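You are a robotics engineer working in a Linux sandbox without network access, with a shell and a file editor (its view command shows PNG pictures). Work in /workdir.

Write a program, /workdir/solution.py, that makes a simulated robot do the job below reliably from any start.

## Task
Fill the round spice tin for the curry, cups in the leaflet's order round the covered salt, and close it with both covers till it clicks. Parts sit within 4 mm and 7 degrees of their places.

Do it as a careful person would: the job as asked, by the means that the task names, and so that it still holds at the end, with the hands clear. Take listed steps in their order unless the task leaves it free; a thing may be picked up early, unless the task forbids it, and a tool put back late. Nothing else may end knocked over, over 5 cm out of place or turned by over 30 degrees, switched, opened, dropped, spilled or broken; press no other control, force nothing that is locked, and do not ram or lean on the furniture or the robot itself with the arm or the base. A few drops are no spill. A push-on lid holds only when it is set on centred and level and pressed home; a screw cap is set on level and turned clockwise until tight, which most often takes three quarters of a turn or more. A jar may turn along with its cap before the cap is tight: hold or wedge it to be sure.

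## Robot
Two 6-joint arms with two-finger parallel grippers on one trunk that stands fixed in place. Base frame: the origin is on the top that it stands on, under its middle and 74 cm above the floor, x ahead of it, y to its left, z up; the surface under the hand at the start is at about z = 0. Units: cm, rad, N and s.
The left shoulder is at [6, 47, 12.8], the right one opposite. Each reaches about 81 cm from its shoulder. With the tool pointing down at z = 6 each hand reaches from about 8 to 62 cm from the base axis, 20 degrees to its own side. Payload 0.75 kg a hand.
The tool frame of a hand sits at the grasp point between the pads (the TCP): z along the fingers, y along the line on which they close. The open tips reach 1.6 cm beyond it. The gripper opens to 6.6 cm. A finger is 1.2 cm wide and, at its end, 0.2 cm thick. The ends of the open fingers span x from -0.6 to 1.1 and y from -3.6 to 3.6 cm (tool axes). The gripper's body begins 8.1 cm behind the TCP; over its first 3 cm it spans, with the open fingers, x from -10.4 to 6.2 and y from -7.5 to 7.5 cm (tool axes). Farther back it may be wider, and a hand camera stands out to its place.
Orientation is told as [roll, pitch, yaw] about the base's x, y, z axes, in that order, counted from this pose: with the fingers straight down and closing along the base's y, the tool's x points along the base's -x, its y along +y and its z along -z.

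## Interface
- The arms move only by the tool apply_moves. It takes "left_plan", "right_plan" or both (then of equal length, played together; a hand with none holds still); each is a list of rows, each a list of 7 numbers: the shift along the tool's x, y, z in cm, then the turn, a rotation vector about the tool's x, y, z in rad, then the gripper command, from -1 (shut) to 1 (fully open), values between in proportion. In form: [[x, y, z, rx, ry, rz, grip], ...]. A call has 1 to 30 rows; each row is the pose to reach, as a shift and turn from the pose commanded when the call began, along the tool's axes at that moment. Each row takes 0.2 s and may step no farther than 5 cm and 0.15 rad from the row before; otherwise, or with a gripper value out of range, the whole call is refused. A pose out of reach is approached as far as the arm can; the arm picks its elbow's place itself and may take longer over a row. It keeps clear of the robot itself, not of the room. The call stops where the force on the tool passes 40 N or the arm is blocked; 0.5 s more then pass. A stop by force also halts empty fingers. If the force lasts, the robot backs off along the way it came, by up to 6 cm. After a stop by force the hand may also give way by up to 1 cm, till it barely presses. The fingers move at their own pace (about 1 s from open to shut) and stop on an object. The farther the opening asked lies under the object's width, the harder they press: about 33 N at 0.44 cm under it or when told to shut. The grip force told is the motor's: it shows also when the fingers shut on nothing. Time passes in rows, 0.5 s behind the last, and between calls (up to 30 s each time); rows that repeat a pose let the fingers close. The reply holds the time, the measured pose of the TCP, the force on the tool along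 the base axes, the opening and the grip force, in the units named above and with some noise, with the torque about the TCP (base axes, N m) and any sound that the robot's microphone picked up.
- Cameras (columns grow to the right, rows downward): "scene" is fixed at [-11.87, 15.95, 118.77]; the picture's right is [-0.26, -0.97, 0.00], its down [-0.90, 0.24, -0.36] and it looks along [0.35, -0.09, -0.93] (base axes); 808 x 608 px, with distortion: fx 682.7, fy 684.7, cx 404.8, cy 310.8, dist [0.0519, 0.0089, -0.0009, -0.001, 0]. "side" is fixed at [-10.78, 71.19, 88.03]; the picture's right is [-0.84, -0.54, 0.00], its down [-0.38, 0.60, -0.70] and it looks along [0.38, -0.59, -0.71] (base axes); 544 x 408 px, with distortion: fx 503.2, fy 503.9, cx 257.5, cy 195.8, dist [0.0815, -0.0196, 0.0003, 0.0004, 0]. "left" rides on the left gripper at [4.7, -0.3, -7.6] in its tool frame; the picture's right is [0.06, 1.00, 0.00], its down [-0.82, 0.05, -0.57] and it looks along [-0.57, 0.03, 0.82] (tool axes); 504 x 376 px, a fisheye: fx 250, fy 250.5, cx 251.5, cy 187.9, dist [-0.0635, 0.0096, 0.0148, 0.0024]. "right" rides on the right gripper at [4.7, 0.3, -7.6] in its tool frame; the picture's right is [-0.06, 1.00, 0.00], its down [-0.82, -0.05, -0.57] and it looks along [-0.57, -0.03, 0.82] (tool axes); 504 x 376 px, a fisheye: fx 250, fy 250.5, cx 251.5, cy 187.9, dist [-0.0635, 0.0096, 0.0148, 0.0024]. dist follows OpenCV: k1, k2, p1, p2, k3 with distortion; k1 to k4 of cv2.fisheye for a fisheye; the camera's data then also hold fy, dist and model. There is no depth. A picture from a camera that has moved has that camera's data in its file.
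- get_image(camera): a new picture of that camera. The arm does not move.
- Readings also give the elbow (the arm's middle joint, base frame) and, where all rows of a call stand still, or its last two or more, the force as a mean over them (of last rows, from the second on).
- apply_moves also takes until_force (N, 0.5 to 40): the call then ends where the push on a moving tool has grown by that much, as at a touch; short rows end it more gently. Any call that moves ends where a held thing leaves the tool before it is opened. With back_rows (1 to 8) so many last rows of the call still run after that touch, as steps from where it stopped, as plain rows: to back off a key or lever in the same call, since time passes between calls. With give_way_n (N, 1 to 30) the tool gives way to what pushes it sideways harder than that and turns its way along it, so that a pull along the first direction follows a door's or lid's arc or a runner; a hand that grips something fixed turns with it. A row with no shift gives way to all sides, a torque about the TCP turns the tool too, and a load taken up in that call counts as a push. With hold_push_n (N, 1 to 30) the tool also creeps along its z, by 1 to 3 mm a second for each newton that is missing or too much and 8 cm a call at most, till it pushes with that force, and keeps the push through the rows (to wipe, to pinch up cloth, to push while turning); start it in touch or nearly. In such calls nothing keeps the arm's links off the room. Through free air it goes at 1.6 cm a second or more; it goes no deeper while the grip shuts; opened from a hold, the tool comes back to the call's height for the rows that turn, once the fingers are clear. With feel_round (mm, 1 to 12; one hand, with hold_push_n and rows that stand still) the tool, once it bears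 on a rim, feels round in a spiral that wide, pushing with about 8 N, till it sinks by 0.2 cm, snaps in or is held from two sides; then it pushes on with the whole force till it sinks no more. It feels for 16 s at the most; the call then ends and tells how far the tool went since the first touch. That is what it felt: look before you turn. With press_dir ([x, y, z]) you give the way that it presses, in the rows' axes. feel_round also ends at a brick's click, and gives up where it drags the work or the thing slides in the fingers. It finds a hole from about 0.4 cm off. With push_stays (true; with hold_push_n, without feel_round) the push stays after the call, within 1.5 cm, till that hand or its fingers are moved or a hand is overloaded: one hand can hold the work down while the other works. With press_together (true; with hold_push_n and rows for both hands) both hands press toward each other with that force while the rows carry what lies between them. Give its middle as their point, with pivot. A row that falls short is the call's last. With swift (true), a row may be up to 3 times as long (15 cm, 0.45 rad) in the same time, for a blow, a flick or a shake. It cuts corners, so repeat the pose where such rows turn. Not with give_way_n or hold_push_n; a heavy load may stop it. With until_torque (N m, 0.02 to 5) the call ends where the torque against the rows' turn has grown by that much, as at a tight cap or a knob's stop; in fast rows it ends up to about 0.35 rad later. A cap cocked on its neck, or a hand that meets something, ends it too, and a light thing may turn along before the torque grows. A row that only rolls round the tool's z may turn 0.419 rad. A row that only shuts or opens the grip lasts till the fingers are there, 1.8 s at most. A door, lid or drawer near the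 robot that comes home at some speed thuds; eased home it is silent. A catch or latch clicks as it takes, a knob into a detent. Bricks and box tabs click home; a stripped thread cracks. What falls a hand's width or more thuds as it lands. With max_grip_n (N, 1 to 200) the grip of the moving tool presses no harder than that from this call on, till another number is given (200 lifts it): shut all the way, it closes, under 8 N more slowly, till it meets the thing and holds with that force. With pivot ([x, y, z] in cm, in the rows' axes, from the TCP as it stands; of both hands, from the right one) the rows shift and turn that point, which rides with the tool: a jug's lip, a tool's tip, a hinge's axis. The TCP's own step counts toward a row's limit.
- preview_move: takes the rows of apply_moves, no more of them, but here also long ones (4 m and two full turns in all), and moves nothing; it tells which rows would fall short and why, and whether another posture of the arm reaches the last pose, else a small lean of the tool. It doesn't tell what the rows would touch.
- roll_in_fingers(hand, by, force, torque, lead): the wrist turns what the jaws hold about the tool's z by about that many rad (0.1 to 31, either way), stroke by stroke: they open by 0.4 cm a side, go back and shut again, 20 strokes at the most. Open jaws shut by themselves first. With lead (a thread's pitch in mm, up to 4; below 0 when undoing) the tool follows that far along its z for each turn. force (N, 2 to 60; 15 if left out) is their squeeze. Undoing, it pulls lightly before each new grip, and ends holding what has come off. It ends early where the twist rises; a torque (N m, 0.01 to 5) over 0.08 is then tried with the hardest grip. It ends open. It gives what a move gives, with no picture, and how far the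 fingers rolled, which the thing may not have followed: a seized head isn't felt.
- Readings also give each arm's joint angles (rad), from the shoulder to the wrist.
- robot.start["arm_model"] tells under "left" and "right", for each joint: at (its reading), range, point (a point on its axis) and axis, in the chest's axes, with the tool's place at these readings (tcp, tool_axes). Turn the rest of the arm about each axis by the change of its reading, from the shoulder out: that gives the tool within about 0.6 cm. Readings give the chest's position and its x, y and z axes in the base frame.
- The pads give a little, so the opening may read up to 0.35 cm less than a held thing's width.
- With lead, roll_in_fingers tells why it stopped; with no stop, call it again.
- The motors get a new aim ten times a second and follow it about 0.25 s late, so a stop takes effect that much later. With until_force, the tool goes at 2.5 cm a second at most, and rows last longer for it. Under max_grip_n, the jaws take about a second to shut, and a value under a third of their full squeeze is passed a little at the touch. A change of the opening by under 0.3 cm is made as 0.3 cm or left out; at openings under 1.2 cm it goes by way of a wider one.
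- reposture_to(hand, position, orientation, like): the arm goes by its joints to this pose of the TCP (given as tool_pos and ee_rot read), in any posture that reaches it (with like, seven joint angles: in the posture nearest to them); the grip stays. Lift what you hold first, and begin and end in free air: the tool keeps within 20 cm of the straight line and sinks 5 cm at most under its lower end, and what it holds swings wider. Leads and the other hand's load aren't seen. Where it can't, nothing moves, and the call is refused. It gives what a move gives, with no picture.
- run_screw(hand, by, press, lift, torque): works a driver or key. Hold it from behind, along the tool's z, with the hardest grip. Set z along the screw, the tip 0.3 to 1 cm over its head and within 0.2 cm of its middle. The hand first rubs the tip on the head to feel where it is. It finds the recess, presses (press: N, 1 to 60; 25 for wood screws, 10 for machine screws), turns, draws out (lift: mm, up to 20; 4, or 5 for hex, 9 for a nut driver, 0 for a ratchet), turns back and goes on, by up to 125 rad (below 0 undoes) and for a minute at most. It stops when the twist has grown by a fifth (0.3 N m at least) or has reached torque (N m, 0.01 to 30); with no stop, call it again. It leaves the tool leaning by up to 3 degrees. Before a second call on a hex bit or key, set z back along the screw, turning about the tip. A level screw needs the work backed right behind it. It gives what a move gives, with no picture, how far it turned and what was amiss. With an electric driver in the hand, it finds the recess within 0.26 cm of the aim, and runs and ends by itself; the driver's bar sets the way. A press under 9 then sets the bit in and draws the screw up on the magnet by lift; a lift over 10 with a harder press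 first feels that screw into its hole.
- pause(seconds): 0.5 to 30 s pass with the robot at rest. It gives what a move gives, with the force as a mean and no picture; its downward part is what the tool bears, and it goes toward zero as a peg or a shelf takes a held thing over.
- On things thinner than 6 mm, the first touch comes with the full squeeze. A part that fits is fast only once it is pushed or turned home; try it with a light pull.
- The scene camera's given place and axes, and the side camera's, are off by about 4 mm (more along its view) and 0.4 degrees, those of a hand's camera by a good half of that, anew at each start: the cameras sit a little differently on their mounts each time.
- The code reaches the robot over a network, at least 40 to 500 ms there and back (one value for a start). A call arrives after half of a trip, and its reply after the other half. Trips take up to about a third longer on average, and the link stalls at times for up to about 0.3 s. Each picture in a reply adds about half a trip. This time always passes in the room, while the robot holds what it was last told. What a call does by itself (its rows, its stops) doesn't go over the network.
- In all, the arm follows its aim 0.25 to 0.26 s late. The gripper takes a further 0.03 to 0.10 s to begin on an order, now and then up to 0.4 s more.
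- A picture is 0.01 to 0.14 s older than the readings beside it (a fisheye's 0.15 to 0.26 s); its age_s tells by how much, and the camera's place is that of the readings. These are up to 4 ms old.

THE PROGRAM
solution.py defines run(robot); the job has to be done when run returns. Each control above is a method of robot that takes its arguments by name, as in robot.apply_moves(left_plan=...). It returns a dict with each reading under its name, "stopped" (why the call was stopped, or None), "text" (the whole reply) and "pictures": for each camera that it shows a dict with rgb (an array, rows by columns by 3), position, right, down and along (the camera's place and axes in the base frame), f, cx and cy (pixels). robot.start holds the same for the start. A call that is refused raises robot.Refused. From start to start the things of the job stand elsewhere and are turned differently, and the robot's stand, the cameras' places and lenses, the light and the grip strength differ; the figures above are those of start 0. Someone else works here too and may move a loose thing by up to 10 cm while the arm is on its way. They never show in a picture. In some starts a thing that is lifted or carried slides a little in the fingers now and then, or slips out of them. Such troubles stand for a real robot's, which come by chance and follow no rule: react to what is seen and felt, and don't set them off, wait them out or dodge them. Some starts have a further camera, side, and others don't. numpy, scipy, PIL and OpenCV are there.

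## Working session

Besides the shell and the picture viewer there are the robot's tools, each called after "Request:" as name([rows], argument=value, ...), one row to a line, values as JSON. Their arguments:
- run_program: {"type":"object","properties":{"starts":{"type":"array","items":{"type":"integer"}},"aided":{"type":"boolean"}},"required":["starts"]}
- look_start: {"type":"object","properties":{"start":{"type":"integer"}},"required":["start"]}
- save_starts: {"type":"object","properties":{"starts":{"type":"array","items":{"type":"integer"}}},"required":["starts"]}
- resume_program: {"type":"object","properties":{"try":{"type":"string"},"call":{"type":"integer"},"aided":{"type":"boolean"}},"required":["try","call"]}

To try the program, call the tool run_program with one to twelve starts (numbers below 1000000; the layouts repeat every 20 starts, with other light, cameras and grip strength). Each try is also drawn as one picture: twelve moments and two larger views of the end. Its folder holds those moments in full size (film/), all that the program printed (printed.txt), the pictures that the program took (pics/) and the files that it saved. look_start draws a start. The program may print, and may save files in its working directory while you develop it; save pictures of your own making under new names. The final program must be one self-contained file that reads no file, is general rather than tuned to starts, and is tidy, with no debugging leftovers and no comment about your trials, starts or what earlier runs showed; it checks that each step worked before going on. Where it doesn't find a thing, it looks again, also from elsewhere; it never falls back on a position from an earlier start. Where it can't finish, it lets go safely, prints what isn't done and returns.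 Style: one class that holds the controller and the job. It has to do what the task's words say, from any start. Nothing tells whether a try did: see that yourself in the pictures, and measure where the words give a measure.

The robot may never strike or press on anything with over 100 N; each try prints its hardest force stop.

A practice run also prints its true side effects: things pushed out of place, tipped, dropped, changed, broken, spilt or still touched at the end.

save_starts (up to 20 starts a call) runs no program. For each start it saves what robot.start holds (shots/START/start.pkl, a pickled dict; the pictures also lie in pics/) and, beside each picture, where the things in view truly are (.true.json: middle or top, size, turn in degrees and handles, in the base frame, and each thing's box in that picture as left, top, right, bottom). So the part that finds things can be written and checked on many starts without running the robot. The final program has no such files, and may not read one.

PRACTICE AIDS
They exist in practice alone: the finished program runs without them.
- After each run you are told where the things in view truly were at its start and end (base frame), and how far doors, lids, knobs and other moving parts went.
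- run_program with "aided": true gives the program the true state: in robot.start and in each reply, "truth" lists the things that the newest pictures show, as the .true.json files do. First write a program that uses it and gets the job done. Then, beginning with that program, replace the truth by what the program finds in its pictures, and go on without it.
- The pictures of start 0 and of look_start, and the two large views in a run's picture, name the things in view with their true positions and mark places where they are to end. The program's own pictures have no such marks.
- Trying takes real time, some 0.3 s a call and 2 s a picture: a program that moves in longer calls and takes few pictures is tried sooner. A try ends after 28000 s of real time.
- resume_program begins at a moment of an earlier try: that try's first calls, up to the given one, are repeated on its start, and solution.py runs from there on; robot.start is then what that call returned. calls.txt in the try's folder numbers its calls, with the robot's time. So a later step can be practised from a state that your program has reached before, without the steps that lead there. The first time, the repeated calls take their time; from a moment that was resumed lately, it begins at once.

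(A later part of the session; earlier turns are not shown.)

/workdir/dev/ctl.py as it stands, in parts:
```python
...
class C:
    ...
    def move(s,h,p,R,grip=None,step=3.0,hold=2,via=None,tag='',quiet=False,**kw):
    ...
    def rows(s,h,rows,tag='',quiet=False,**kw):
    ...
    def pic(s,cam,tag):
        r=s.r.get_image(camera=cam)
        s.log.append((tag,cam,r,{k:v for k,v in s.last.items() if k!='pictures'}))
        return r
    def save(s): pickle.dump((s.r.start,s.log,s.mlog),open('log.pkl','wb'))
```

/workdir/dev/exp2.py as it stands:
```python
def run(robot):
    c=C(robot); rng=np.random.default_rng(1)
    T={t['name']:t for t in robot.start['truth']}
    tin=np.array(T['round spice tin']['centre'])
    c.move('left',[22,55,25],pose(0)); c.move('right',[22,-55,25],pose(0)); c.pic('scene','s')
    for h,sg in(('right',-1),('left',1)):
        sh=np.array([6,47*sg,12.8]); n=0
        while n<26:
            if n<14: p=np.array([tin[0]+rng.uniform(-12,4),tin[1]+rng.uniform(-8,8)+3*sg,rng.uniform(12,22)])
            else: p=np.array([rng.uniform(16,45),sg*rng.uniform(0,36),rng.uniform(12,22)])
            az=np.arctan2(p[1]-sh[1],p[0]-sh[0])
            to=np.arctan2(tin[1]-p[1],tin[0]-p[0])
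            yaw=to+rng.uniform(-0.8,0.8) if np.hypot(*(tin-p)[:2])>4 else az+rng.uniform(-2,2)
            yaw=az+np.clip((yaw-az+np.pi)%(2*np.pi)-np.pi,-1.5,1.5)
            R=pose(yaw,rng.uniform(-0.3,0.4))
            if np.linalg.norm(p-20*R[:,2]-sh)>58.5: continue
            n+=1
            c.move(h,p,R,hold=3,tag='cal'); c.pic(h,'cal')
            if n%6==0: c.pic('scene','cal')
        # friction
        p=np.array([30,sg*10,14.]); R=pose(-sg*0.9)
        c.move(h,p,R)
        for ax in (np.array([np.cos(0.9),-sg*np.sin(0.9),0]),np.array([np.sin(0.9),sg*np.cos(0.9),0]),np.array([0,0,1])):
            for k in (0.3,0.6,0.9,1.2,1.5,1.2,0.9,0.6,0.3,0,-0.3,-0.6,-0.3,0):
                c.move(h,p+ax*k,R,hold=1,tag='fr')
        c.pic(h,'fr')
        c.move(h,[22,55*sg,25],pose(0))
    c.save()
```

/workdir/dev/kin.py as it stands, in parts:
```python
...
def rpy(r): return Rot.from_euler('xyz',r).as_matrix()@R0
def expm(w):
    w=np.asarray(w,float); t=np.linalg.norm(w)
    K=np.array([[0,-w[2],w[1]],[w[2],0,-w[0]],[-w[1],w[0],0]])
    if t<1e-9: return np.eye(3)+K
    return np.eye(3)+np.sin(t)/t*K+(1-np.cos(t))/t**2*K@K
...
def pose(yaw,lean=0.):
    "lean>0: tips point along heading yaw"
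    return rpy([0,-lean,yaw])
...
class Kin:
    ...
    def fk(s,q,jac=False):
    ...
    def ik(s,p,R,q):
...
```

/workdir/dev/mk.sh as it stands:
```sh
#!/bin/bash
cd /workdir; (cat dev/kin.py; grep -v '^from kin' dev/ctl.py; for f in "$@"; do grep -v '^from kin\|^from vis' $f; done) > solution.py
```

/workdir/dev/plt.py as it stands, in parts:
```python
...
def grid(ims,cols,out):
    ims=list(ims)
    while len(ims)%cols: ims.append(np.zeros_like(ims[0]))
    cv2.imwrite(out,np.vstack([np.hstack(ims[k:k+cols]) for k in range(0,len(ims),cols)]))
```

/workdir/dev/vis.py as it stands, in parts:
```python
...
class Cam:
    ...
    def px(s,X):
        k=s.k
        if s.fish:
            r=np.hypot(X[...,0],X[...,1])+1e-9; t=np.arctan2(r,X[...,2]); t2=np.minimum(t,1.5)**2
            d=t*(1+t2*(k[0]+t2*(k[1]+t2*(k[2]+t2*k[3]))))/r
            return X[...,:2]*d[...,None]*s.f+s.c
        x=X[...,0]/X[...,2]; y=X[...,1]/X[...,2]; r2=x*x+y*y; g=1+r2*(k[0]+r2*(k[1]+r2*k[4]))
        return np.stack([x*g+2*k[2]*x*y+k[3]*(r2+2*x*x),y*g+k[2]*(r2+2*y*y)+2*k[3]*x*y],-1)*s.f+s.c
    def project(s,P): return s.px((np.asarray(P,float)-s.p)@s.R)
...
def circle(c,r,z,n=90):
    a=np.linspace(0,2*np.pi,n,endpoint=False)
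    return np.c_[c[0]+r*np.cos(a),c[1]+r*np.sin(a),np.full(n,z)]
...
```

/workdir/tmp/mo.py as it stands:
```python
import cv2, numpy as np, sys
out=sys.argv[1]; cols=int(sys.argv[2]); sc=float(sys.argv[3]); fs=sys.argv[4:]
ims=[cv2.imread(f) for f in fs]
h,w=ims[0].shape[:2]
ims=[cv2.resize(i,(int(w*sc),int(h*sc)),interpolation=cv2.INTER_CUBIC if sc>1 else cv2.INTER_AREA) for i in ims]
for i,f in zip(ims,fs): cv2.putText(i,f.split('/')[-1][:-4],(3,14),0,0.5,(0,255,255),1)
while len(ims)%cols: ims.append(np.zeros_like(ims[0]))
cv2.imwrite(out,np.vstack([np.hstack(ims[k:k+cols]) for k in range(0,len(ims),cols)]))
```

View /workdir/tmp/a.png

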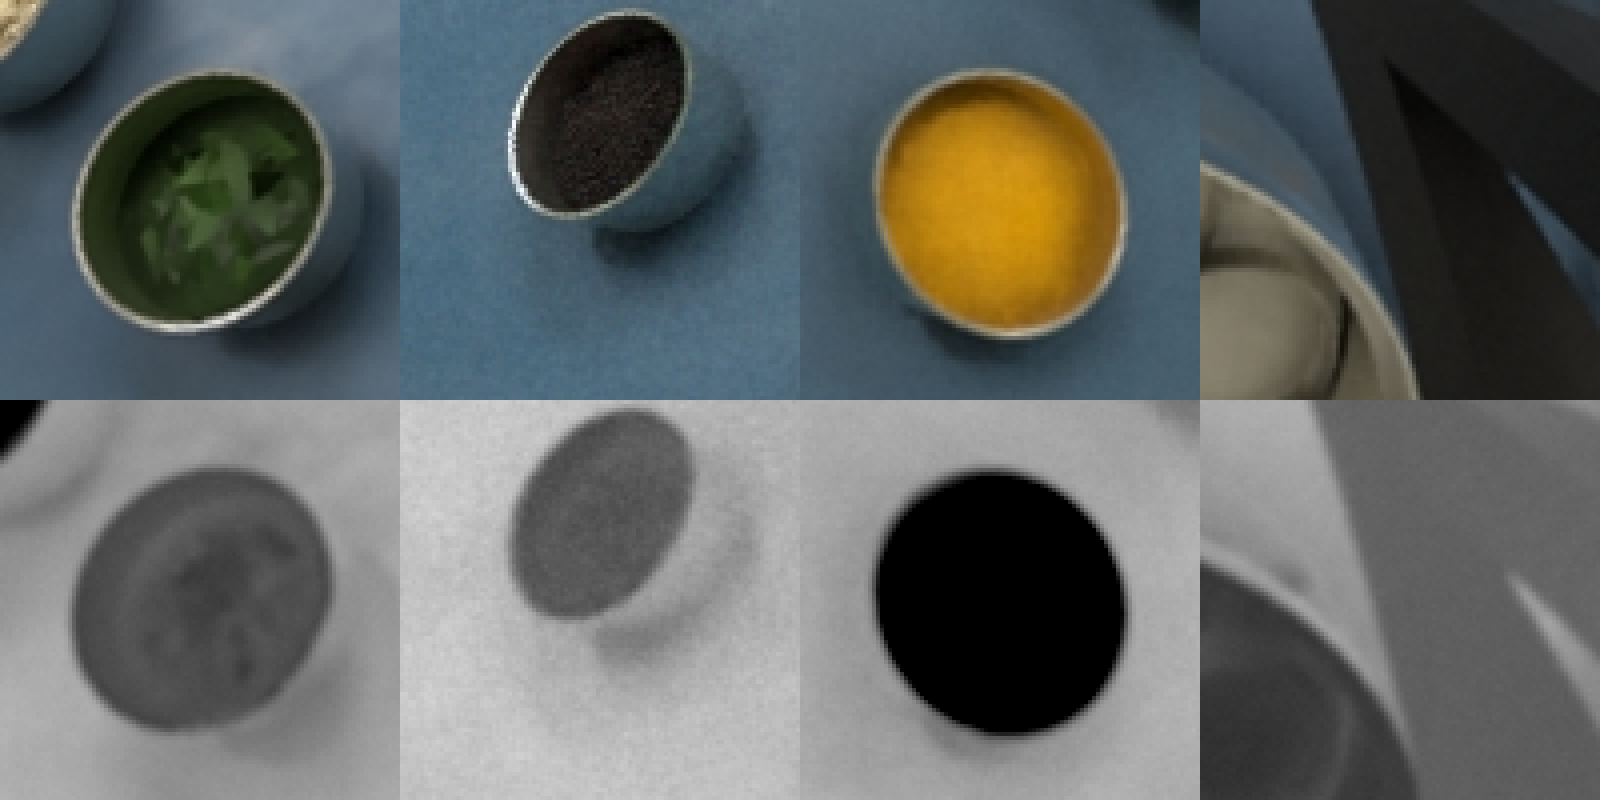

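```bash
cd /workdir; cat >> dev/vis.py <<'E'
from scipy.ndimage import map_coordinates, gaussian_filter1d
def feats(cam):
    if not hasattr(cam,'F'):
        f=cam.rgb.astype(np.float32); b=cv2.GaussianBlur(f,(0,0),0.7)
        blue=(b[...,2]-b[...,0])/(b[...,2]+b[...,0]+20)
        tb=np.median(blue[blue>0.1]); 
        cam.F=dict(blue=np.clip(blue/tb,0,1),red=f[...,0],mn=f.min(2),grey=f.mean(2),tb=tb)
    return cam.F
def profiles(img,uv,nrm,ts):
    P=uv[:,None,:]+nrm[:,None,:]*ts[None,:,None]
    return cv2.remap(img,P[...,0].astype(np.float32),P[...,1].astype(np.float32),cv2.INTER_CUBIC,borderMode=cv2.BORDER_REPLICATE)
def normals(uv):
    t=np.roll(uv,-1,0)-np.roll(uv,1,0); n=np.c_[t[:,1],-t[:,0]]; n/=np.linalg.norm(n,axis=1)[:,None]+1e-9
    return n if ((uv-uv.mean(0))*n).sum()>0 else -n
def find_edges(cam,uv,nrm,reach,kind):
    F=feats(cam); st=0.25 if reach<6 else 0.5; m=5; ts=np.arange(-reach-m,reach+m+st/2,st); k=int(m/st)
    tan=np.c_[-nrm[:,1],nrm[:,0]]
    def prof(name): return sum(profiles(F[name],uv+tan*o,nrm,ts) for o in(-1,0,1))/3
    b=prof('blue'); sh=lambda a,px:np.roll(a,-int(round(px/st)),1)
    if kind=='outline':
        r=prof('red'); g=-gaussian_filter1d(r,0.7/st,axis=1,order=1)/st/(gaussian_filter1d(r,1.5/st,axis=1)+20)
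        ok=(sh(b,2.5)>0.45)&(sh(b,-1.5)<0.4); thr=0.03
    elif kind in('ridge','ridge0'):
        r=prof('mn'); g=-gaussian_filter1d(r,1.0/st,axis=1,order=2,truncate=5)/st**2/(gaussian_filter1d(r,1.5/st,axis=1)+20)
        ok=(sh(b,3)>0.45)&(sh(b,-2)<0.4) if kind=='ridge' else np.ones(g.shape,bool); thr=0.02
    pk=(g>=np.roll(g,1,1))&(g>np.roll(g,-1,1))&ok
    sc=np.where(pk,g,0)[:,k:-k]; i=sc.argmax(1)+k; n=np.arange(len(uv))
    a,c,d=g[n,i-1],g[n,i],g[n,i+1]
    off=ts[i]+st*np.clip(0.5*(a-d)/(a-2*c+d-1e-12),-1,1)
    e=uv+nrm*off[:,None]; H,W=cam.rgb.shape[:2]
    good=(sc.max(1)>thr)&(e[:,0]>4)&(e[:,0]<W-5)&(e[:,1]>4)&(e[:,1]<H-5)
    return e,good
E
cat > dev/cal1.py <<'E'
import sys,pickle; sys.path.insert(0,'dev')
from vis import *; from plt import *
from scipy.optimize import least_squares
np.set_printoptions(precision=3,suppress=True,linewidth=160)
def model(truth):
    M=[]
    for t in truth:
        n=t['name']
        if 'cup' in n: M.append((n,t['centre'],2.82,3.4,'outline'))
        elif 'tin' in n: M.append((n,t['centre'],10.2,6.6,'outline'))
        elif 'flat' in n: M.append((n,t['centre'],9.8,0.3,'outline'))
        elif n=='salt cover': M.append((n,t['centre'],2.8,0.6,'outline'))
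    return M
def fit(cam,M,tcp):
    p0,R0_=cam.p.copy(),cam.R.copy(); x=np.zeros(6)
    def setp(x): E=expm(x[3:]); cam.p=tcp+x[:3]+E@(p0-tcp); cam.R=E@R0_
    for reach in (20,14,8,4,2.5,2):
        obs=[]
        for n,c,r,z,kind in M:
            P=circle(c,r,z,120 if r>5 else 48); X=(P-cam.p)@cam.R
            uv=cam.px(X); nr=normals(uv)
            if np.ptp(uv,axis=0).min()<max(12,reach*1.2) or np.linalg.norm(X,axis=1).mean()>(50 if cam.fish else 500): continue
            e,g=find_edges(cam,uv,nr,reach,kind); g&=X[:,2]/np.linalg.norm(X,axis=1)>0.35
            if g.sum()>6: obs.append((n,P[g],e[g],nr[g]))
        if not obs: return None
        P=np.vstack([o[1] for o in obs]);e=np.vstack([o[2] for o in obs]);nr=np.vstack([o[3] for o in obs])
        def res(x): setp(x); return np.r_[((cam.project(P)-e)*nr).sum(1),x[:3]/1.5*.3,x[3:]/0.06*.3]
        sol=least_squares(res,x,loss='cauchy',f_scale=max(0.4,reach/4)); x=sol.x; r=res(x)[:-6]
    cov=np.linalg.inv(sol.jac.T@sol.jac)*0.5**2
    return x,np.sqrt(np.diag(cov)),obs,np.median(np.abs(r)),(np.abs(r)<1).mean()
if __name__=='__main__':
  out={};ims=[]
  for d in sys.argv[1:]:
    st,log,ml=pickle.load(open(f'{d}/log.pkl','rb')); M=model(st['truth']); out[d]=[]
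    for k,(tag,h,r,last) in enumerate(log):
        if h not in('left','right'): continue
        cam=Cam(r['pictures'][h]); tcp=np.array(last[h+'_tool_pos'])
        f=fit(cam,M,tcp)
        if f is None: continue
        x,sd,obs,med,fr=f; out[d].append((k,h,x,sd,obs,med,fr))
        if d==sys.argv[1] and k%3==0: print(k,h,'dp',x[:3],'rot deg',np.degrees(x[3:]),'sd',sd[:3].max().round(2),np.degrees(sd[3:].max()).round(2),len(obs),round(med,2),round(fr,2))
  pickle.dump(out,open('tmp/cal1.pkl','wb'))
E
time python3 dev/cal1.py runs/003_start0 runs/003_start2 runs/003_start18
```

```text
3 right dp [0.491 0.197 0.155] rot deg [-3.08  -1.385  1.586] sd 0.07 0.22 4 0.22 0.81
6 right dp [ 0.341  0.183 -0.069] rot deg [-2.668 -1.591  1.41 ] sd 0.08 0.26 4 0.19 0.88
9 right dp [ 0.531  0.147 -0.184] rot deg [-2.211 -1.104  1.772] sd 0.03 0.09 6 0.31 0.78
12 right dp [ 0.553  0.169 -0.16 ] rot deg [-2.513 -1.372  2.264] sd 0.04 0.1 4 0.21 0.86
15 right dp [ 0.159  0.349 -0.241] rot deg [-3.107 -1.079  2.287] sd 0.03 0.1 6 0.36 0.82
18 right dp [0.717 0.199 0.008] rot deg [-2.48  -1.446  1.818] sd 0.03 0.08 5 0.32 0.93
24 right dp [0.395 0.254 0.081] rot deg [-2.979  0.054  2.831] sd 0.04 0.09 5 0.33 0.82
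27 right dp [-0.021  0.225 -0.142] rot deg [-3.136 -0.639  2.127] sd 0.04 0.09 5 0.24 0.82
30 right dp [-0.137  0.024 -0.054] rot deg [-3.114 -0.742  1.812] sd 0.02 0.05 7 0.23 0.83
33 left dp [ 0.124  0.35  -0.155] rot deg [-0.818  3.049 -0.789] sd 0.02 0.07 5 0.21 0.95
36 left dp [0.134 0.03  0.081] rot deg [-1.429  2.157 -1.266] sd 0.02 0.05 4 0.21 0.89
39 left dp [ 0.169  0.314 -0.116] rot deg [-0.534  2.925 -1.319] sd 0.02 0.08 5 0.31 0.85
42 left dp [ 0.075  0.346 -0.017] rot deg [-1.063  3.155 -1.193] sd 0.02 0.06 6 0.23 0.97
48 left dp [-0.208  0.013 -0.072] rot deg [-1.173  2.746 -0.444] sd 0.04 0.07 6 0.39 0.81
51 left dp [-0.046 -0.107  0.326] rot deg [-1.772  1.374 -1.433] sd 0.04 0.12 4 0.33 0.88
54 left dp [0.094 0.481 0.037] rot deg [-0.831  3.077 -1.529] sd 0.03 0.08 6 0.39 0.86
57 left dp [-0.027 -0.137 -0.087] rot deg [-1.214  2.177 -0.342] sd 0.03 0.08 5 0.35 0.79
60 left dp [ 0.109  0.562 -0.181] rot deg [ 0.797  2.661 -0.206] sd 0.02 0.08 6 0.43 0.88
real	0m20.133s
user	0m19.433s
sys	0m0.364s
```

```bash
cd /workdir; cat > dev/cal2.py <<'E'
import sys,pickle; sys.path.insert(0,'dev')
from vis import *; from plt import *
np.set_printoptions(precision=2,suppress=True,linewidth=170)
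out=pickle.load(open('tmp/cal1.pkl','rb'))
W=np.r_[1,1,1,20,20,20]
for d,L in out.items():
    st,log,ml=pickle.load(open(f'{d}/log.pkl','rb'))
    for h in('right','left'):
        K=Kin(st,h); rows=[]
        mlh={r['time_s']:(p,R) for tag,hh,p,R,r in ml if hh==h}
        for k,hh,x,sd,obs,med,fr in L:
            if hh!=h or sd[:3].max()>0.08 or fr<0.7: continue
            last=log[k][3]; q=np.array(last[h+'_joint angles'])[J]
            p,R,Jm,P=K.fk(q,True)
            pc,Rc=mlh[last['time_s']]; qc=K.ik(pc,Rc,q)
            # gravity torque proxies
            A=Jm[3:].T; ms=[(0.8,(P[1]+P[2])/2,1),(0.75,(P[2]+P[4])/2,2),(0.75,P[4]+10*R[:,2],5)]
            tau=np.array([sum(m*9.81*np.cross(c-P[j],[0,0,-1])@A[j]/100 for m,c,lastj in ms if j<=lastj) for j in range(6)])
            B=dict(joint=Jm,tool=np.block([[R,np.zeros((3,3))],[np.zeros((3,3)),R]]),baserot=np.r_[np.zeros((3,3)),np.eye(3)],base=np.r_[np.eye(3),np.zeros((3,3))],
                   flex=(Jm*tau)[:,1:5],lash=Jm*np.clip((q-qc)/0.004,-1,1),lashg=(Jm*np.tanh(tau/0.05))[:,3:5])
            rows.append((x,B))
        y=np.concatenate([r[0]*W for r in rows])
        print(d,h,len(rows))
        for use in (['tool'],['joint'],['joint','tool'],['joint','tool','flex'],['joint','tool','baserot','base'],['joint','tool','flex','lash'],['joint','tool','flex','lashg']):
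            A=np.vstack([np.hstack([r[1][u] for u in use])*W[:,None] for r in rows]); s=np.linalg.norm(A,axis=0)+1e-9
            c=np.linalg.solve((A/s).T@(A/s)+1e-4*np.eye(len(s)),(A/s).T@y)/s; r=(y-A@c).reshape(-1,6)/W
            print('   ',use,'pos',r[:,:3].std(0),'deg',np.degrees(r[:,3:].std(0)), ('J',np.degrees(c[:6]),'T',c[6:9],np.degrees(c[9:12])) if use==['joint','tool'] else '')
E
python3 dev/cal2.py
```

```text
runs/003_start0 right 25
    ['tool'] pos [0.15 0.18 0.15] deg [0.74 1.45 0.51] 
    ['joint'] pos [0.3  0.12 0.1 ] deg [0.17 0.27 0.22] 
    ['joint', 'tool'] pos [0.09 0.1  0.09] deg [0.16 0.27 0.19] ('J', array([ 0.73,  1.26, -1.14, -2.55,  1.25, -0.69]), 'T', array([-0.31,  0.24, -0.23]), array([-0.08,  0.11, -0.69]))
    ['joint', 'tool', 'flex'] pos [0.09 0.1  0.06] deg [0.17 0.24 0.19] 
    ['joint', 'tool', 'baserot', 'base'] pos [0.09 0.06 0.06] deg [0.15 0.26 0.19] 
    ['joint', 'tool', 'flex', 'lash'] pos [0.09 0.09 0.06] deg [0.18 0.24 0.2 ] 
    ['joint', 'tool', 'flex', 'lashg'] pos [0.09 0.1  0.06] deg [0.17 0.24 0.19] 
runs/003_start0 left 27
    ['tool'] pos [0.15 0.18 0.13] deg [1.37 0.63 0.59] 
    ['joint'] pos [0.1  0.17 0.09] deg [0.18 0.17 0.15] 
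    ['joint', 'tool'] pos [0.08 0.06 0.07] deg [0.13 0.13 0.15] ('J', array([-1.13,  0.05, -0.11,  2.82,  0.82, -1.14]), 'T', array([-0.15,  0.21,  0.12]), array([0.09, 0.2 , 1.14]))
    ['joint', 'tool', 'flex'] pos [0.08 0.06 0.07] deg [0.13 0.14 0.15] 
    ['joint', 'tool', 'baserot', 'base'] pos [0.06 0.06 0.08] deg [0.1  0.13 0.13] 
    ['joint', 'tool', 'flex', 'lash'] pos [0.08 0.05 0.07] deg [0.13 0.13 0.14] 
    ['joint', 'tool', 'flex', 'lashg'] pos [0.08 0.06 0.07] deg [0.13 0.14 0.15] 
runs/003_start2 right 27
    ['tool'] pos [0.12 0.1  0.09] deg [0.51 0.4  0.21] 
    ['joint'] pos [0.09 0.16 0.06] deg [0.14 0.13 0.15] 
    ['joint', 'tool'] pos [0.05 0.08 0.06] deg [0.15 0.12 0.08] ('J', array([-0.47,  0.61, -0.65,  0.37,  1.13, -1.  ]), 'T', array([ 0.08,  0.09, -0.44]), array([-0.01,  0.11, -1.  ]))
    ['joint', 'tool', 'flex'] pos [0.05 0.08 0.04] deg [0.16 0.12 0.08] 
    ['joint', 'tool', 'baserot', 'base'] pos [0.03 0.04 0.04] deg [0.14 0.12 0.08] 
    ['joint', 'tool', 'flex', 'lash'] pos [0.05 0.07 0.04] deg [0.17 0.12 0.08] 
    ['joint', 'tool', 'flex', 'lashg'] pos [0.05 0.08 0.04] deg [0.16 0.12 0.08] 
runs/003_start2 left 27
    ['tool'] pos [0.24 0.3  0.25] deg [1.75 2.15 0.85] 
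    ['joint'] pos [0.22 0.14 0.14] deg [0.18 0.2  0.13] 
    ['joint', 'tool'] pos [0.09 0.09 0.14] deg [0.17 0.21 0.14] ('J', array([-1.28, -0.92,  0.45,  4.65, -0.69, -0.33]), 'T', array([ 0.13,  0.27, -0.06]), array([-0.04, -0.05,  0.33]))
    ['joint', 'tool', 'flex'] pos [0.09 0.09 0.14] deg [0.16 0.22 0.13] 
    ['joint', 'tool', 'baserot', 'base'] pos [0.05 0.05 0.13] deg [0.19 0.16 0.09] 
    ['joint', 'tool', 'flex', 'lash'] pos [0.09 0.07 0.13] deg [0.18 0.23 0.13] 
    ['joint', 'tool', 'flex', 'lashg'] pos [0.09 0.09 0.14] deg [0.16 0.22 0.13] 
runs/003_start18 right 26
    ['tool'] pos [0.36 0.21 0.17] deg [0.6  1.37 0.41] 
    ['joint'] pos [0.2  0.22 0.16] deg [0.45 0.28 0.16] 
    ['joint', 'tool'] pos [0.12 0.15 0.11] deg [0.3  0.21 0.16] ('J', array([-0.28,  1.06, -1.12, -1.06,  2.32, -1.45]), 'T', array([-0.32, -0.06,  0.13]), array([-0.25,  0.58, -1.45]))
    ['joint', 'tool', 'flex'] pos [0.11 0.15 0.09] deg [0.31 0.22 0.17] 
    ['joint', 'tool', 'baserot', 'base'] pos [0.08 0.06 0.08] deg [0.28 0.2  0.15] 
    ['joint', 'tool', 'flex', 'lash'] pos [0.11 0.14 0.09] deg [0.32 0.22 0.17] 
    ['joint', 'tool', 'flex', 'lashg'] pos [0.11 0.15 0.09] deg [0.31 0.21 0.17] 
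runs/003_start18 left 27
    ['tool'] pos [0.52 0.28 0.21] deg [1.98 0.61 0.51] 
    ['joint'] pos [0.15 0.24 0.23] deg [0.27 0.23 0.16] 
    ['joint', 'tool'] pos [0.14 0.21 0.16] deg [0.28 0.22 0.12] ('J', array([-1.91,  0.76, -1.32,  2.1 ,  3.3 ,  0.01]), 'T', array([-0.23,  0.18, -0.14]), array([ 0.28,  0.57, -0.01]))
    ['joint', 'tool', 'flex'] pos [0.12 0.21 0.14] deg [0.33 0.21 0.13] 
    ['joint', 'tool', 'baserot', 'base'] pos [0.05 0.07 0.12] deg [0.21 0.18 0.13] 
    ['joint', 'tool', 'flex', 'lash'] pos [0.12 0.2  0.14] deg [0.33 0.2  0.13] 
    ['joint', 'tool', 'flex', 'lashg'] pos [0.12 0.21 0.14] deg [0.33 0.2  0.13] 
```

```bash
cd /workdir; cat > dev/sweep.py <<'E'
import sys,pickle; sys.path.insert(0,'dev')
from vis import *; from plt import *
out=pickle.load(open('tmp/cal1.pkl','rb'))
views=[]
for d,L in out.items():
    st,log,ml=pickle.load(open(f'{d}/log.pkl','rb')); T={t['name']:t for t in st['truth']}
    for k,h,x,sd,obs,med,fr in L:
        if sd[:3].max()>0.06 or fr<0.75: continue
        cam=Cam(log[k][2]['pictures'][h]); tcp=np.array(log[k][3][h+'_tool_pos']); E=expm(x[3:]); cam.p=tcp+x[:3]+E@(cam.p-tcp); cam.R=E@cam.R
        views.append((cam,T))
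def sweep(centre_fn,rs,zs,maxd=32):
    acc=np.zeros((len(zs),len(rs)));acc2=acc.copy();cnt=acc*0
    a=np.linspace(0,2*np.pi,48,endpoint=False)
    for cam,T in views:
        F=feats(cam); g=F['grey']
        for c in centre_fn(T):
            if np.linalg.norm(cam.p-np.r_[c,0])>maxd: continue
            P=np.zeros((len(zs),len(rs),48,3)); P[...,0]=c[0]+rs[None,:,None]*np.cos(a); P[...,1]=c[1]+rs[None,:,None]*np.sin(a); P[...,2]=zs[:,None,None]
            uv=cam.project(P).astype(np.float32).reshape(len(zs),-1,2)
            v=cv2.remap(g,uv[...,0],uv[...,1],cv2.INTER_LINEAR).reshape(P.shape[:3])
            ok=cv2.erode((g>38).astype(np.uint8),np.ones((5,5))) if DARK==0 else np.ones(g.shape,np.uint8)
            m=cv2.remap(ok,uv[...,0],uv[...,1],cv2.INTER_NEAREST).reshape(P.shape[:3])
            dv=np.gradient(np.log(v+20),axis=1)
            acc+=(np.clip(dv,-.05,.05)*m).sum(2); cnt+=m.sum(2)
    A=acc/np.maximum(cnt,30); return A
def show(A,rs,zs,t):
    im=np.clip(128+A/np.abs(A).max()*127,0,255).astype(np.uint8)[::-1]; im=cv2.cvtColor(cv2.resize(im,(520,400)),cv2.COLOR_GRAY2BGR)
    for r in np.arange(np.ceil(rs[0]*2)/2,rs[-1],0.5):
        x=int((r-rs[0])/(rs[-1]-rs[0])*519); cv2.line(im,(x,385),(x,400),(0,255,255)); cv2.putText(im,f'{r:g}',(x,382),0,0.35,(0,255,255))
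    for z in np.arange(np.ceil(zs[0]*2)/2,zs[-1],0.5):
        y=int(399-(z-zs[0])/(zs[-1]-zs[0])*399); cv2.line(im,(0,y),(10,y),(0,255,255)); cv2.putText(im,f'{z:g}',(12,y+3),0,0.35,(0,255,255))
    cv2.putText(im,t,(200,14),0,0.5,(0,0,255)); return im
ims=[]; DARK=0
def go(t,fn,r0,r1,z0,z1,**k):
    rs=np.linspace(r0,r1,100);zs=np.linspace(z0,z1,50); ims.append(show(sweep(fn,rs,zs,**k),rs,zs,t))
tin=lambda T:[np.array(T['round spice tin']['centre'][:2])]
go('centre seat',tin,2,4,-0.5,2)
go('tin wall',tin,8,11,-0.5,7.5)
go('flat',lambda T:[np.array(T['flat inner cover']['centre'][:2])],4,10.5,-1,2,maxd=45)
DARK=1
go('cup',lambda T:[np.array(t['centre'][:2]) for n,t in T.items() if 'cup' in n],2,3.4,1.5,4.5,maxd=28)
go('salt cover',lambda T:[np.array(T['salt cover']['centre'][:2])],0,3.4,-0.5,2.5,maxd=30)
go('dome',lambda T:[np.array(T['domed cover']['centre'][:2])],8.5,11.5,-0.5,3.5,maxd=50)
grid(ims,3,'tmp/a.png')
E
time python3 dev/sweep.py
```

```text
real	0m14.351s
user	0m10.316s
sys	0m3.612s
```

View /workdir/tmp/a.png

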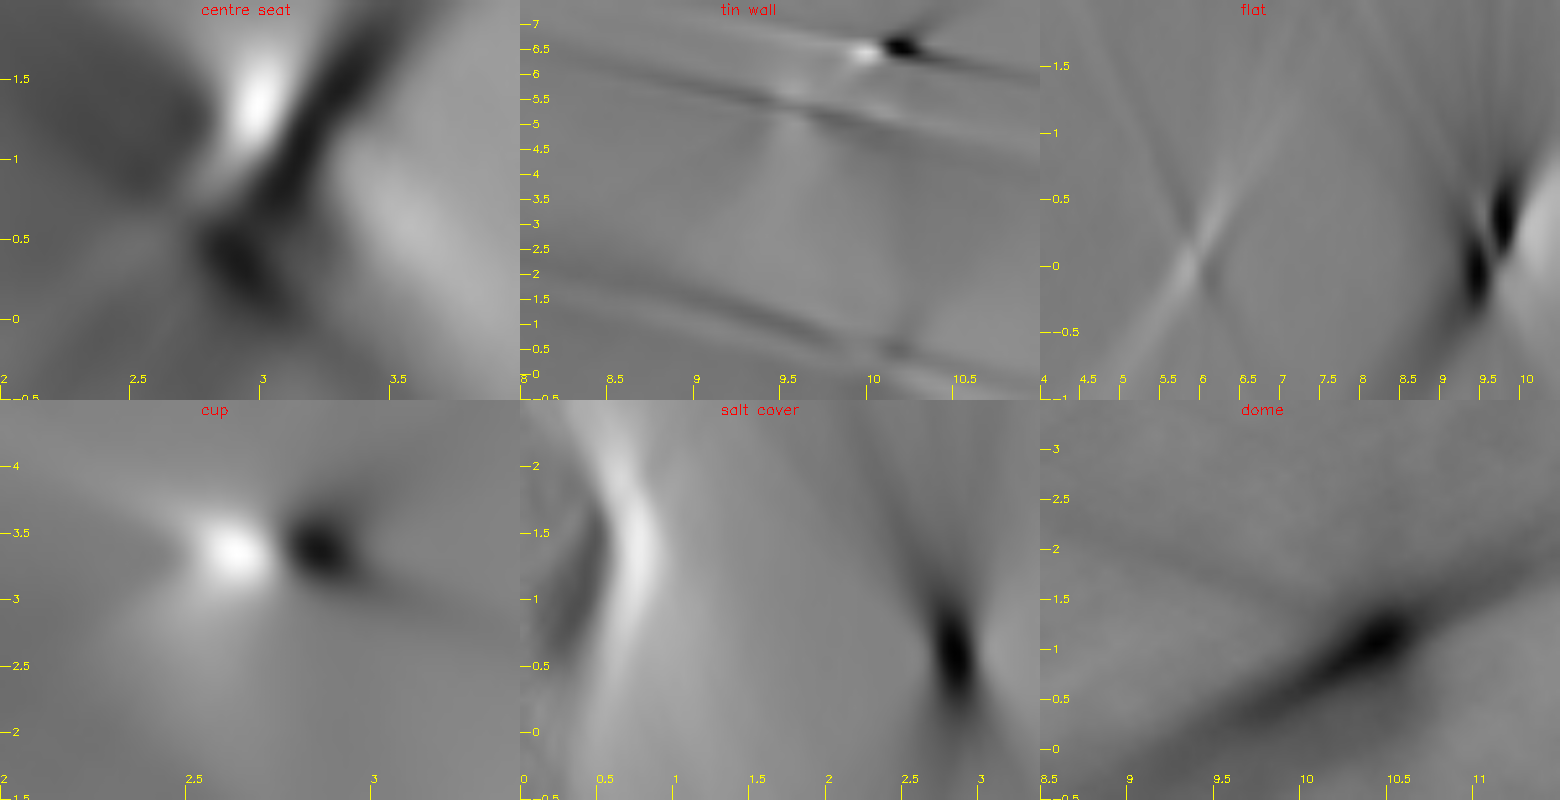

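```bash
cd /workdir
cat > dev/exp3.py <<'E'
def run(robot):
    c=C(robot)
    T={t['name']:t for t in robot.start['truth']}
    q=dict(quiet=True)
    c.move('left',[30,35,25],pose(0),**q); c.move('right',[30,-12,22],pose(np.pi/2),**q)
    c.move('left',[30,14,22],pose(-np.pi/2,0.96),**q); 
    c.move('left',[30,-1,20],pose(-np.pi/2,0.96),**q); c.pic('left','front')
    c.move('right',[30,-12,22],pose(np.pi/2),grip=-1,hold=6,**q); c.pic('left','front shut')
    c.move('left',[30,3,20],pose(-np.pi/2,0.96),**q)
    c.move('right',[30,-12,22],pose(0),**q); c.pic('left','side shut')
    c.move('right',[30,-12,22],pose(0),grip=1,hold=6,**q); c.pic('left','side')
    c.move('right',[30,-12,22],pose(-np.pi/2+0.05),**q); c.pic('left','back')
    c.move('left',[30,35,25],pose(0),**q)
    for n,h,dz in (('salt cover','right',2.5),('domed cover','right',7),('flat inner cover','left',5),('cumin cup','left',5)):
        p=np.array(T[n]['centre']); sh=np.array([6,47 if h=='left' else -47]); az=np.arctan2(p[1]-sh[1],p[0]-sh[0]); u=np.array([np.cos(az),np.sin(az),0])
        c.move(h,[p[0],p[1],20],pose(az),**q)
        c.move(h,np.r_[p[:2],dz+4],pose(az),**q); c.pic(h,n)
        c.move(h,np.r_[p[:2],dz+1],pose(az),**q); c.pic(h,n)
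        if n in('domed cover','flat inner cover'):
            c.move(h,np.r_[p[:2],dz+3]-u*4,pose(az,0.7),**q); c.pic(h,n)
            c.move(h,np.r_[p[:2],dz+1]-u*2,pose(az,0.7),**q); c.pic(h,n)
        else:
            c.move(h,np.r_[p[:2],dz+3],pose(az,0.6),**q); c.pic(h,n)
        c.move(h,[p[0],p[1],20],pose(az),**q)
    c.save()
E
dev/mk.sh dev/exp3.py
```

```text
(no output)
```

Request:
run_program(starts=[2], aided=true)

```text
start 2: the program ran to its end; ended at 87 s after 51 calls; force stops 0; side effects: none; picture: runs/004_start2/film.png
truly, at the start (base frame, cm): round spice tin middle [32.9, -5.2, 3.3], turned -88.0 degrees; salt cup middle [14.3, -1.5, 1.7], turned -59.0 degrees; turmeric cup middle [27.1, 11.0, 1.7], turned 6.0 degrees; mustard seed cup middle [12.2, -12.2, 1.7], turned 172.0 degrees; chilli powder cup middle [49.3, 8.8, 1.7], turned 158.0 degrees; curry leaf cup middle [21.3, 29.0, 1.7], turned 40.0 degrees; split gram cup middle [30.9, -24.2, 1.7], turned -89.0 degrees; cumin cup middle [9.9, 25.0, 1.7], turned 171.0 degrees; flat inner cover middle [45.9, 33.5, 0.9], turned 180.0 degrees; salt cover middle [44.6, -23.9, 1.0], turned 169.0 degrees; domed cover middle [39.3, -43.2, 2.1], turned 79.0 degrees; leaflet middle [67.7, -10.9, 13.3], turned -92.0 degrees
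truly, at the end (base frame, cm): round spice tin middle [32.9, -5.2, 3.3], turned -88.0 degrees; salt cup middle [14.3, -1.5, 1.7], turned -59.0 degrees; turmeric cup middle [27.1, 11.0, 1.7], turned 6.0 degrees; mustard seed cup middle [12.2, -12.2, 1.7], turned 172.0 degrees; chilli powder cup middle [49.3, 8.8, 1.7], turned 158.0 degrees; curry leaf cup middle [21.3, 29.0, 1.7], turned 40.0 degrees; split gram cup middle [30.9, -24.2, 1.7], turned -89.0 degrees; cumin cup middle [9.9, 25.0, 1.7], turned 171.0 degrees; flat inner cover middle [45.9, 33.5, 0.9], turned 180.0 degrees; salt cover middle [44.6, -23.9, 1.0], turned 169.0 degrees; domed cover middle [39.3, -43.2, 2.1], turned 79.0 degrees; leaflet middle [67.7, -10.9, 13.3], turned -92.0 degrees
```

```bash
cd /workdir; P=runs/004_start2/pics; F=($(ls $P/*.png | grep -v 000_)); echo ${#F[@]}; python3 tmp/mo.py tmp/a.png 3 1.1 ${F[@]:0:5} ${F[7]};  python3 tmp/mo.py tmp/b.png 4 0.85 ${F[@]:5:14}
```

```text
19
```

View /workdir/tmp/a.png

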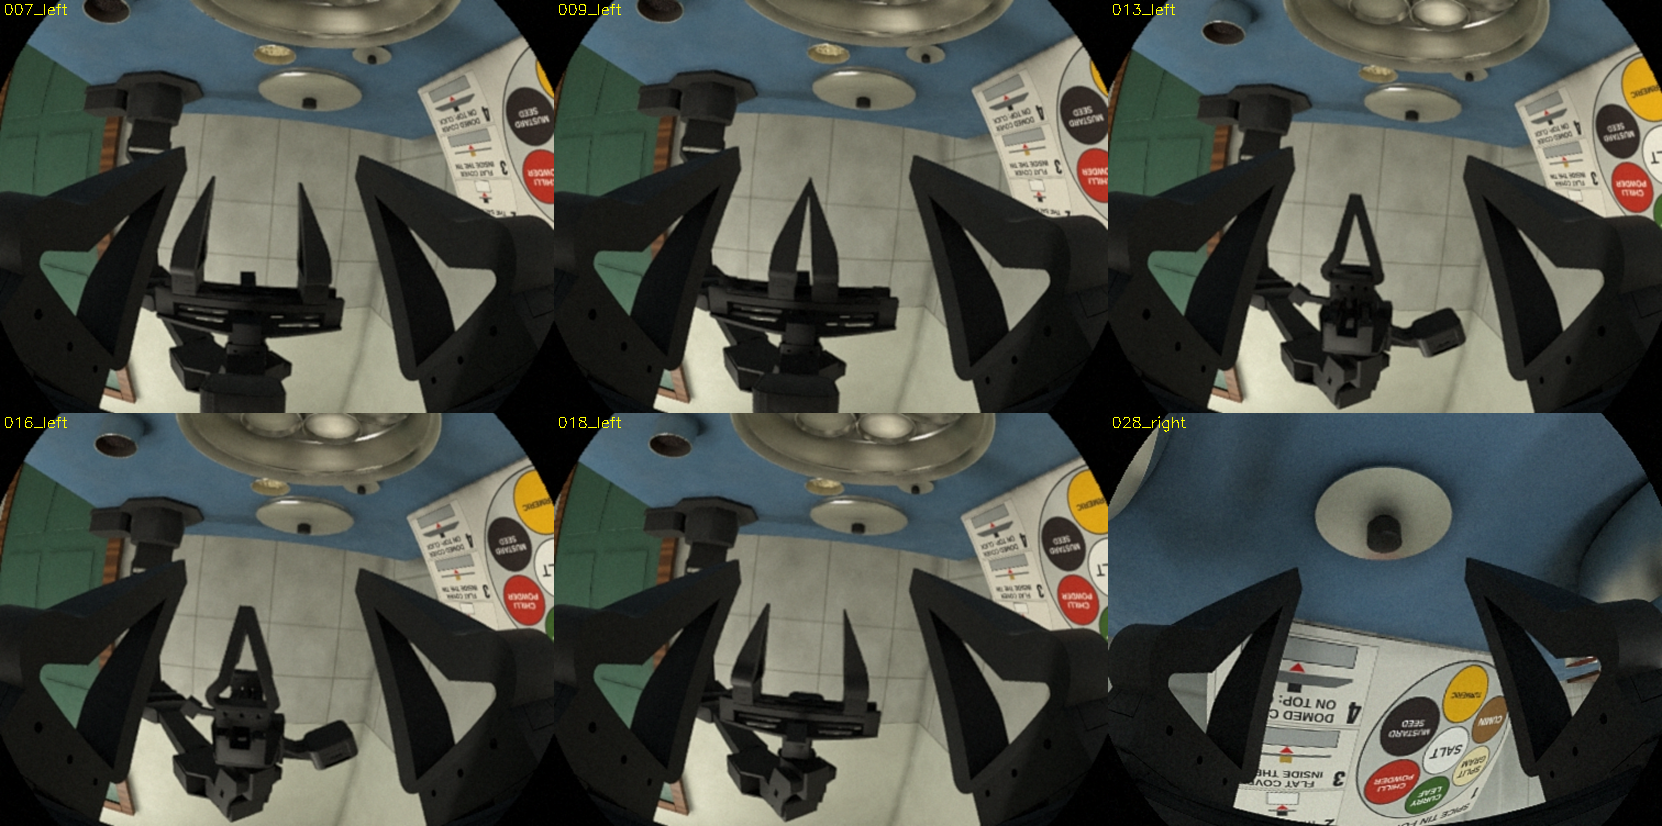

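View /workdir/tmp/b.png

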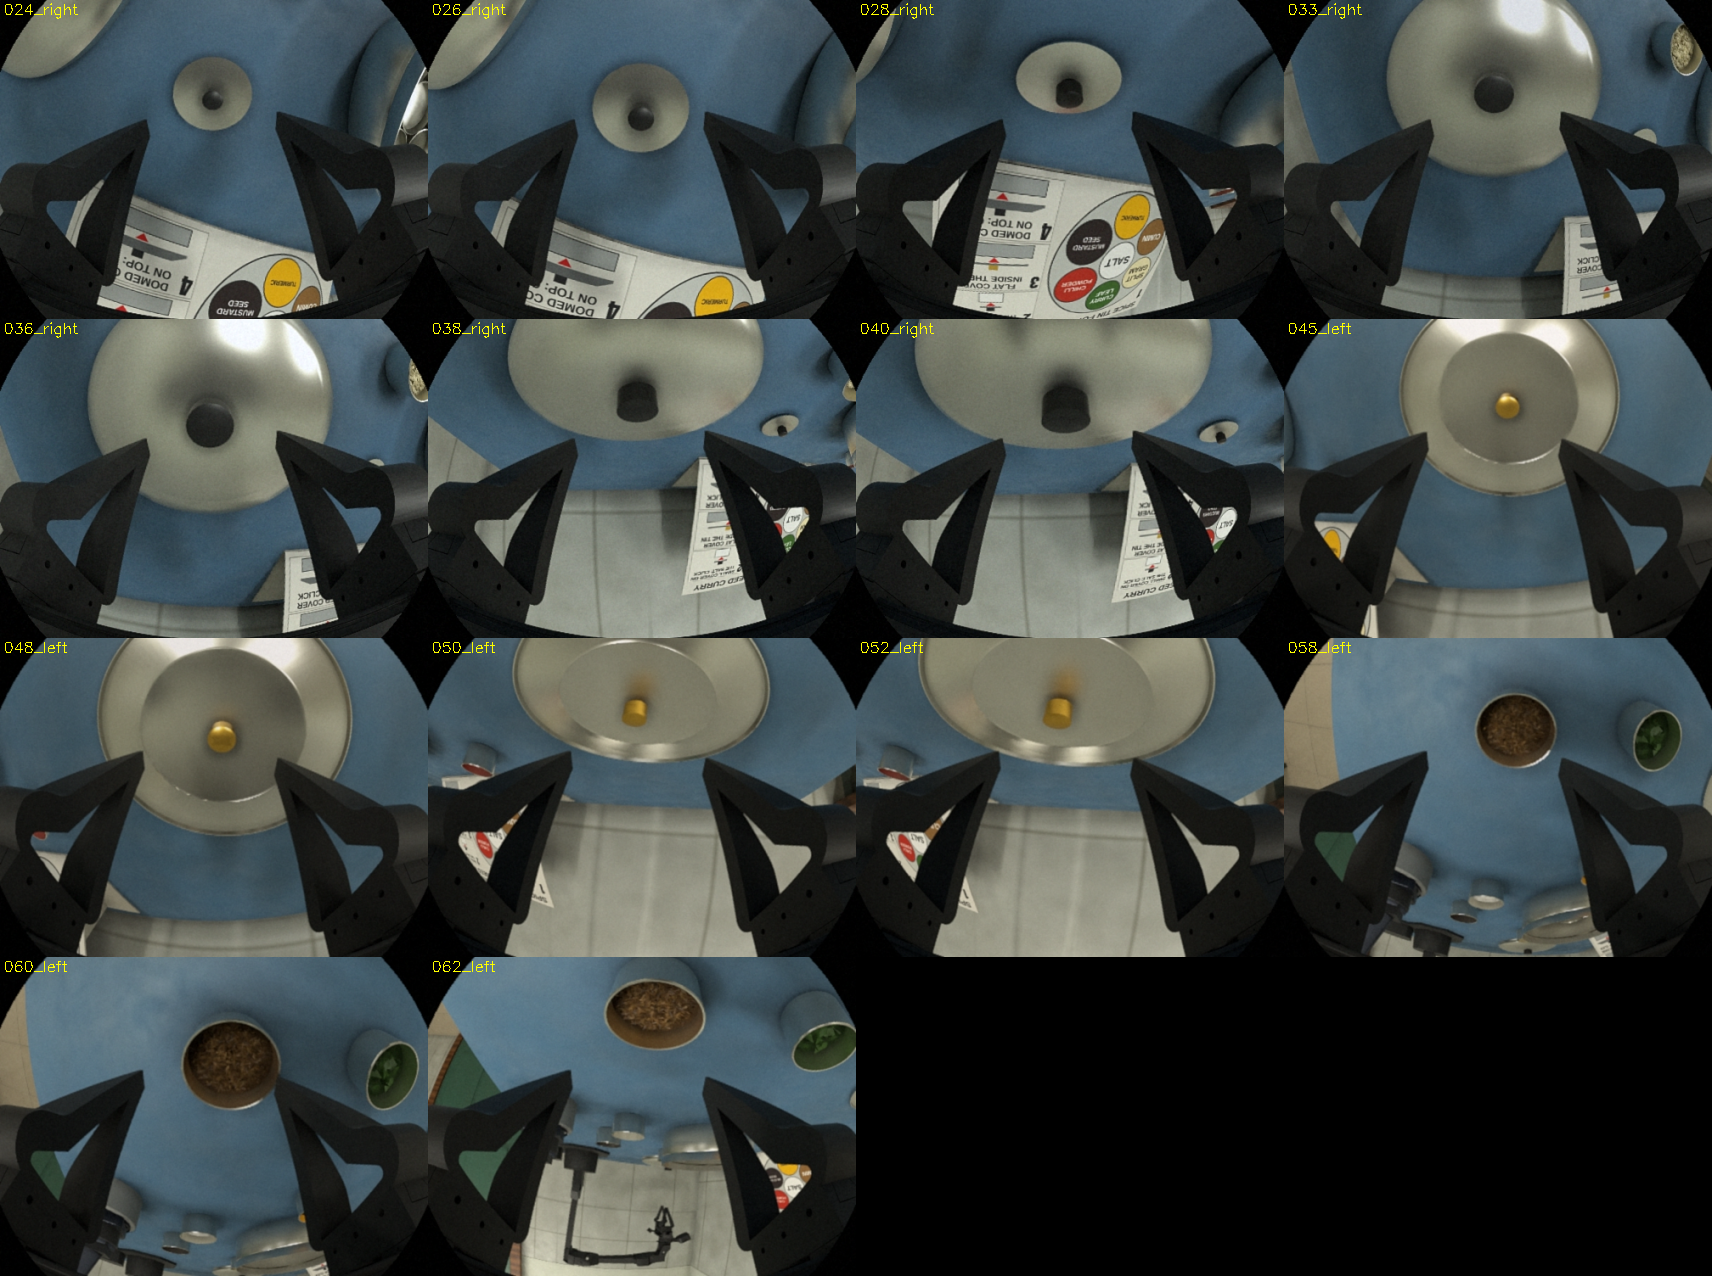

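```bash
cd /workdir; cat > dev/an4.py <<'E'
import sys,pickle; sys.path.insert(0,'dev')
from vis import *; from plt import *
st,log,ml=pickle.load(open('runs/004_start2/log.pkl','rb'))
ims=[]
for k,axis in((0,1),(1,1),(2,0)):
    tag,h,r,last=log[k]; cam=Cam(r['pictures'][h]); p=np.array(last['right_tool_pos']); R=rpy(last['right_ee_rot'])
    S=24; us=np.arange(-12*S,10*S)/S; vs=np.arange(-17*S,5*S)/S
    P=p+us[None,:,None]*R[:,axis]+vs[:,None,None]*R[:,2]
    uv=cam.project(P).astype(np.float32); im=cv2.remap(cam.rgb[...,::-1],uv[...,0],uv[...,1],cv2.INTER_CUBIC)
    im=(255*(im/255.)**0.55).astype(np.uint8); g=im.copy()
    for i in range(22):
        cv2.line(g,(i*S,0),(i*S,22*S),(0,255,255)); cv2.line(g,(0,i*S),(22*S,i*S),(0,255,255))
    im=cv2.addWeighted(im,0.75,g,0.25,0)
    for i in range(0,22,2):
        cv2.putText(im,str(i-12),(i*S-4,22*S-4),0,0.4,(0,0,255)); cv2.putText(im,str(i-17),(2,i*S+4),0,0.4,(0,0,255))
    ims.append(im)
grid(ims,3,'tmp/a.png')
E
python3 dev/an4.py
```

```text
(no output)
```

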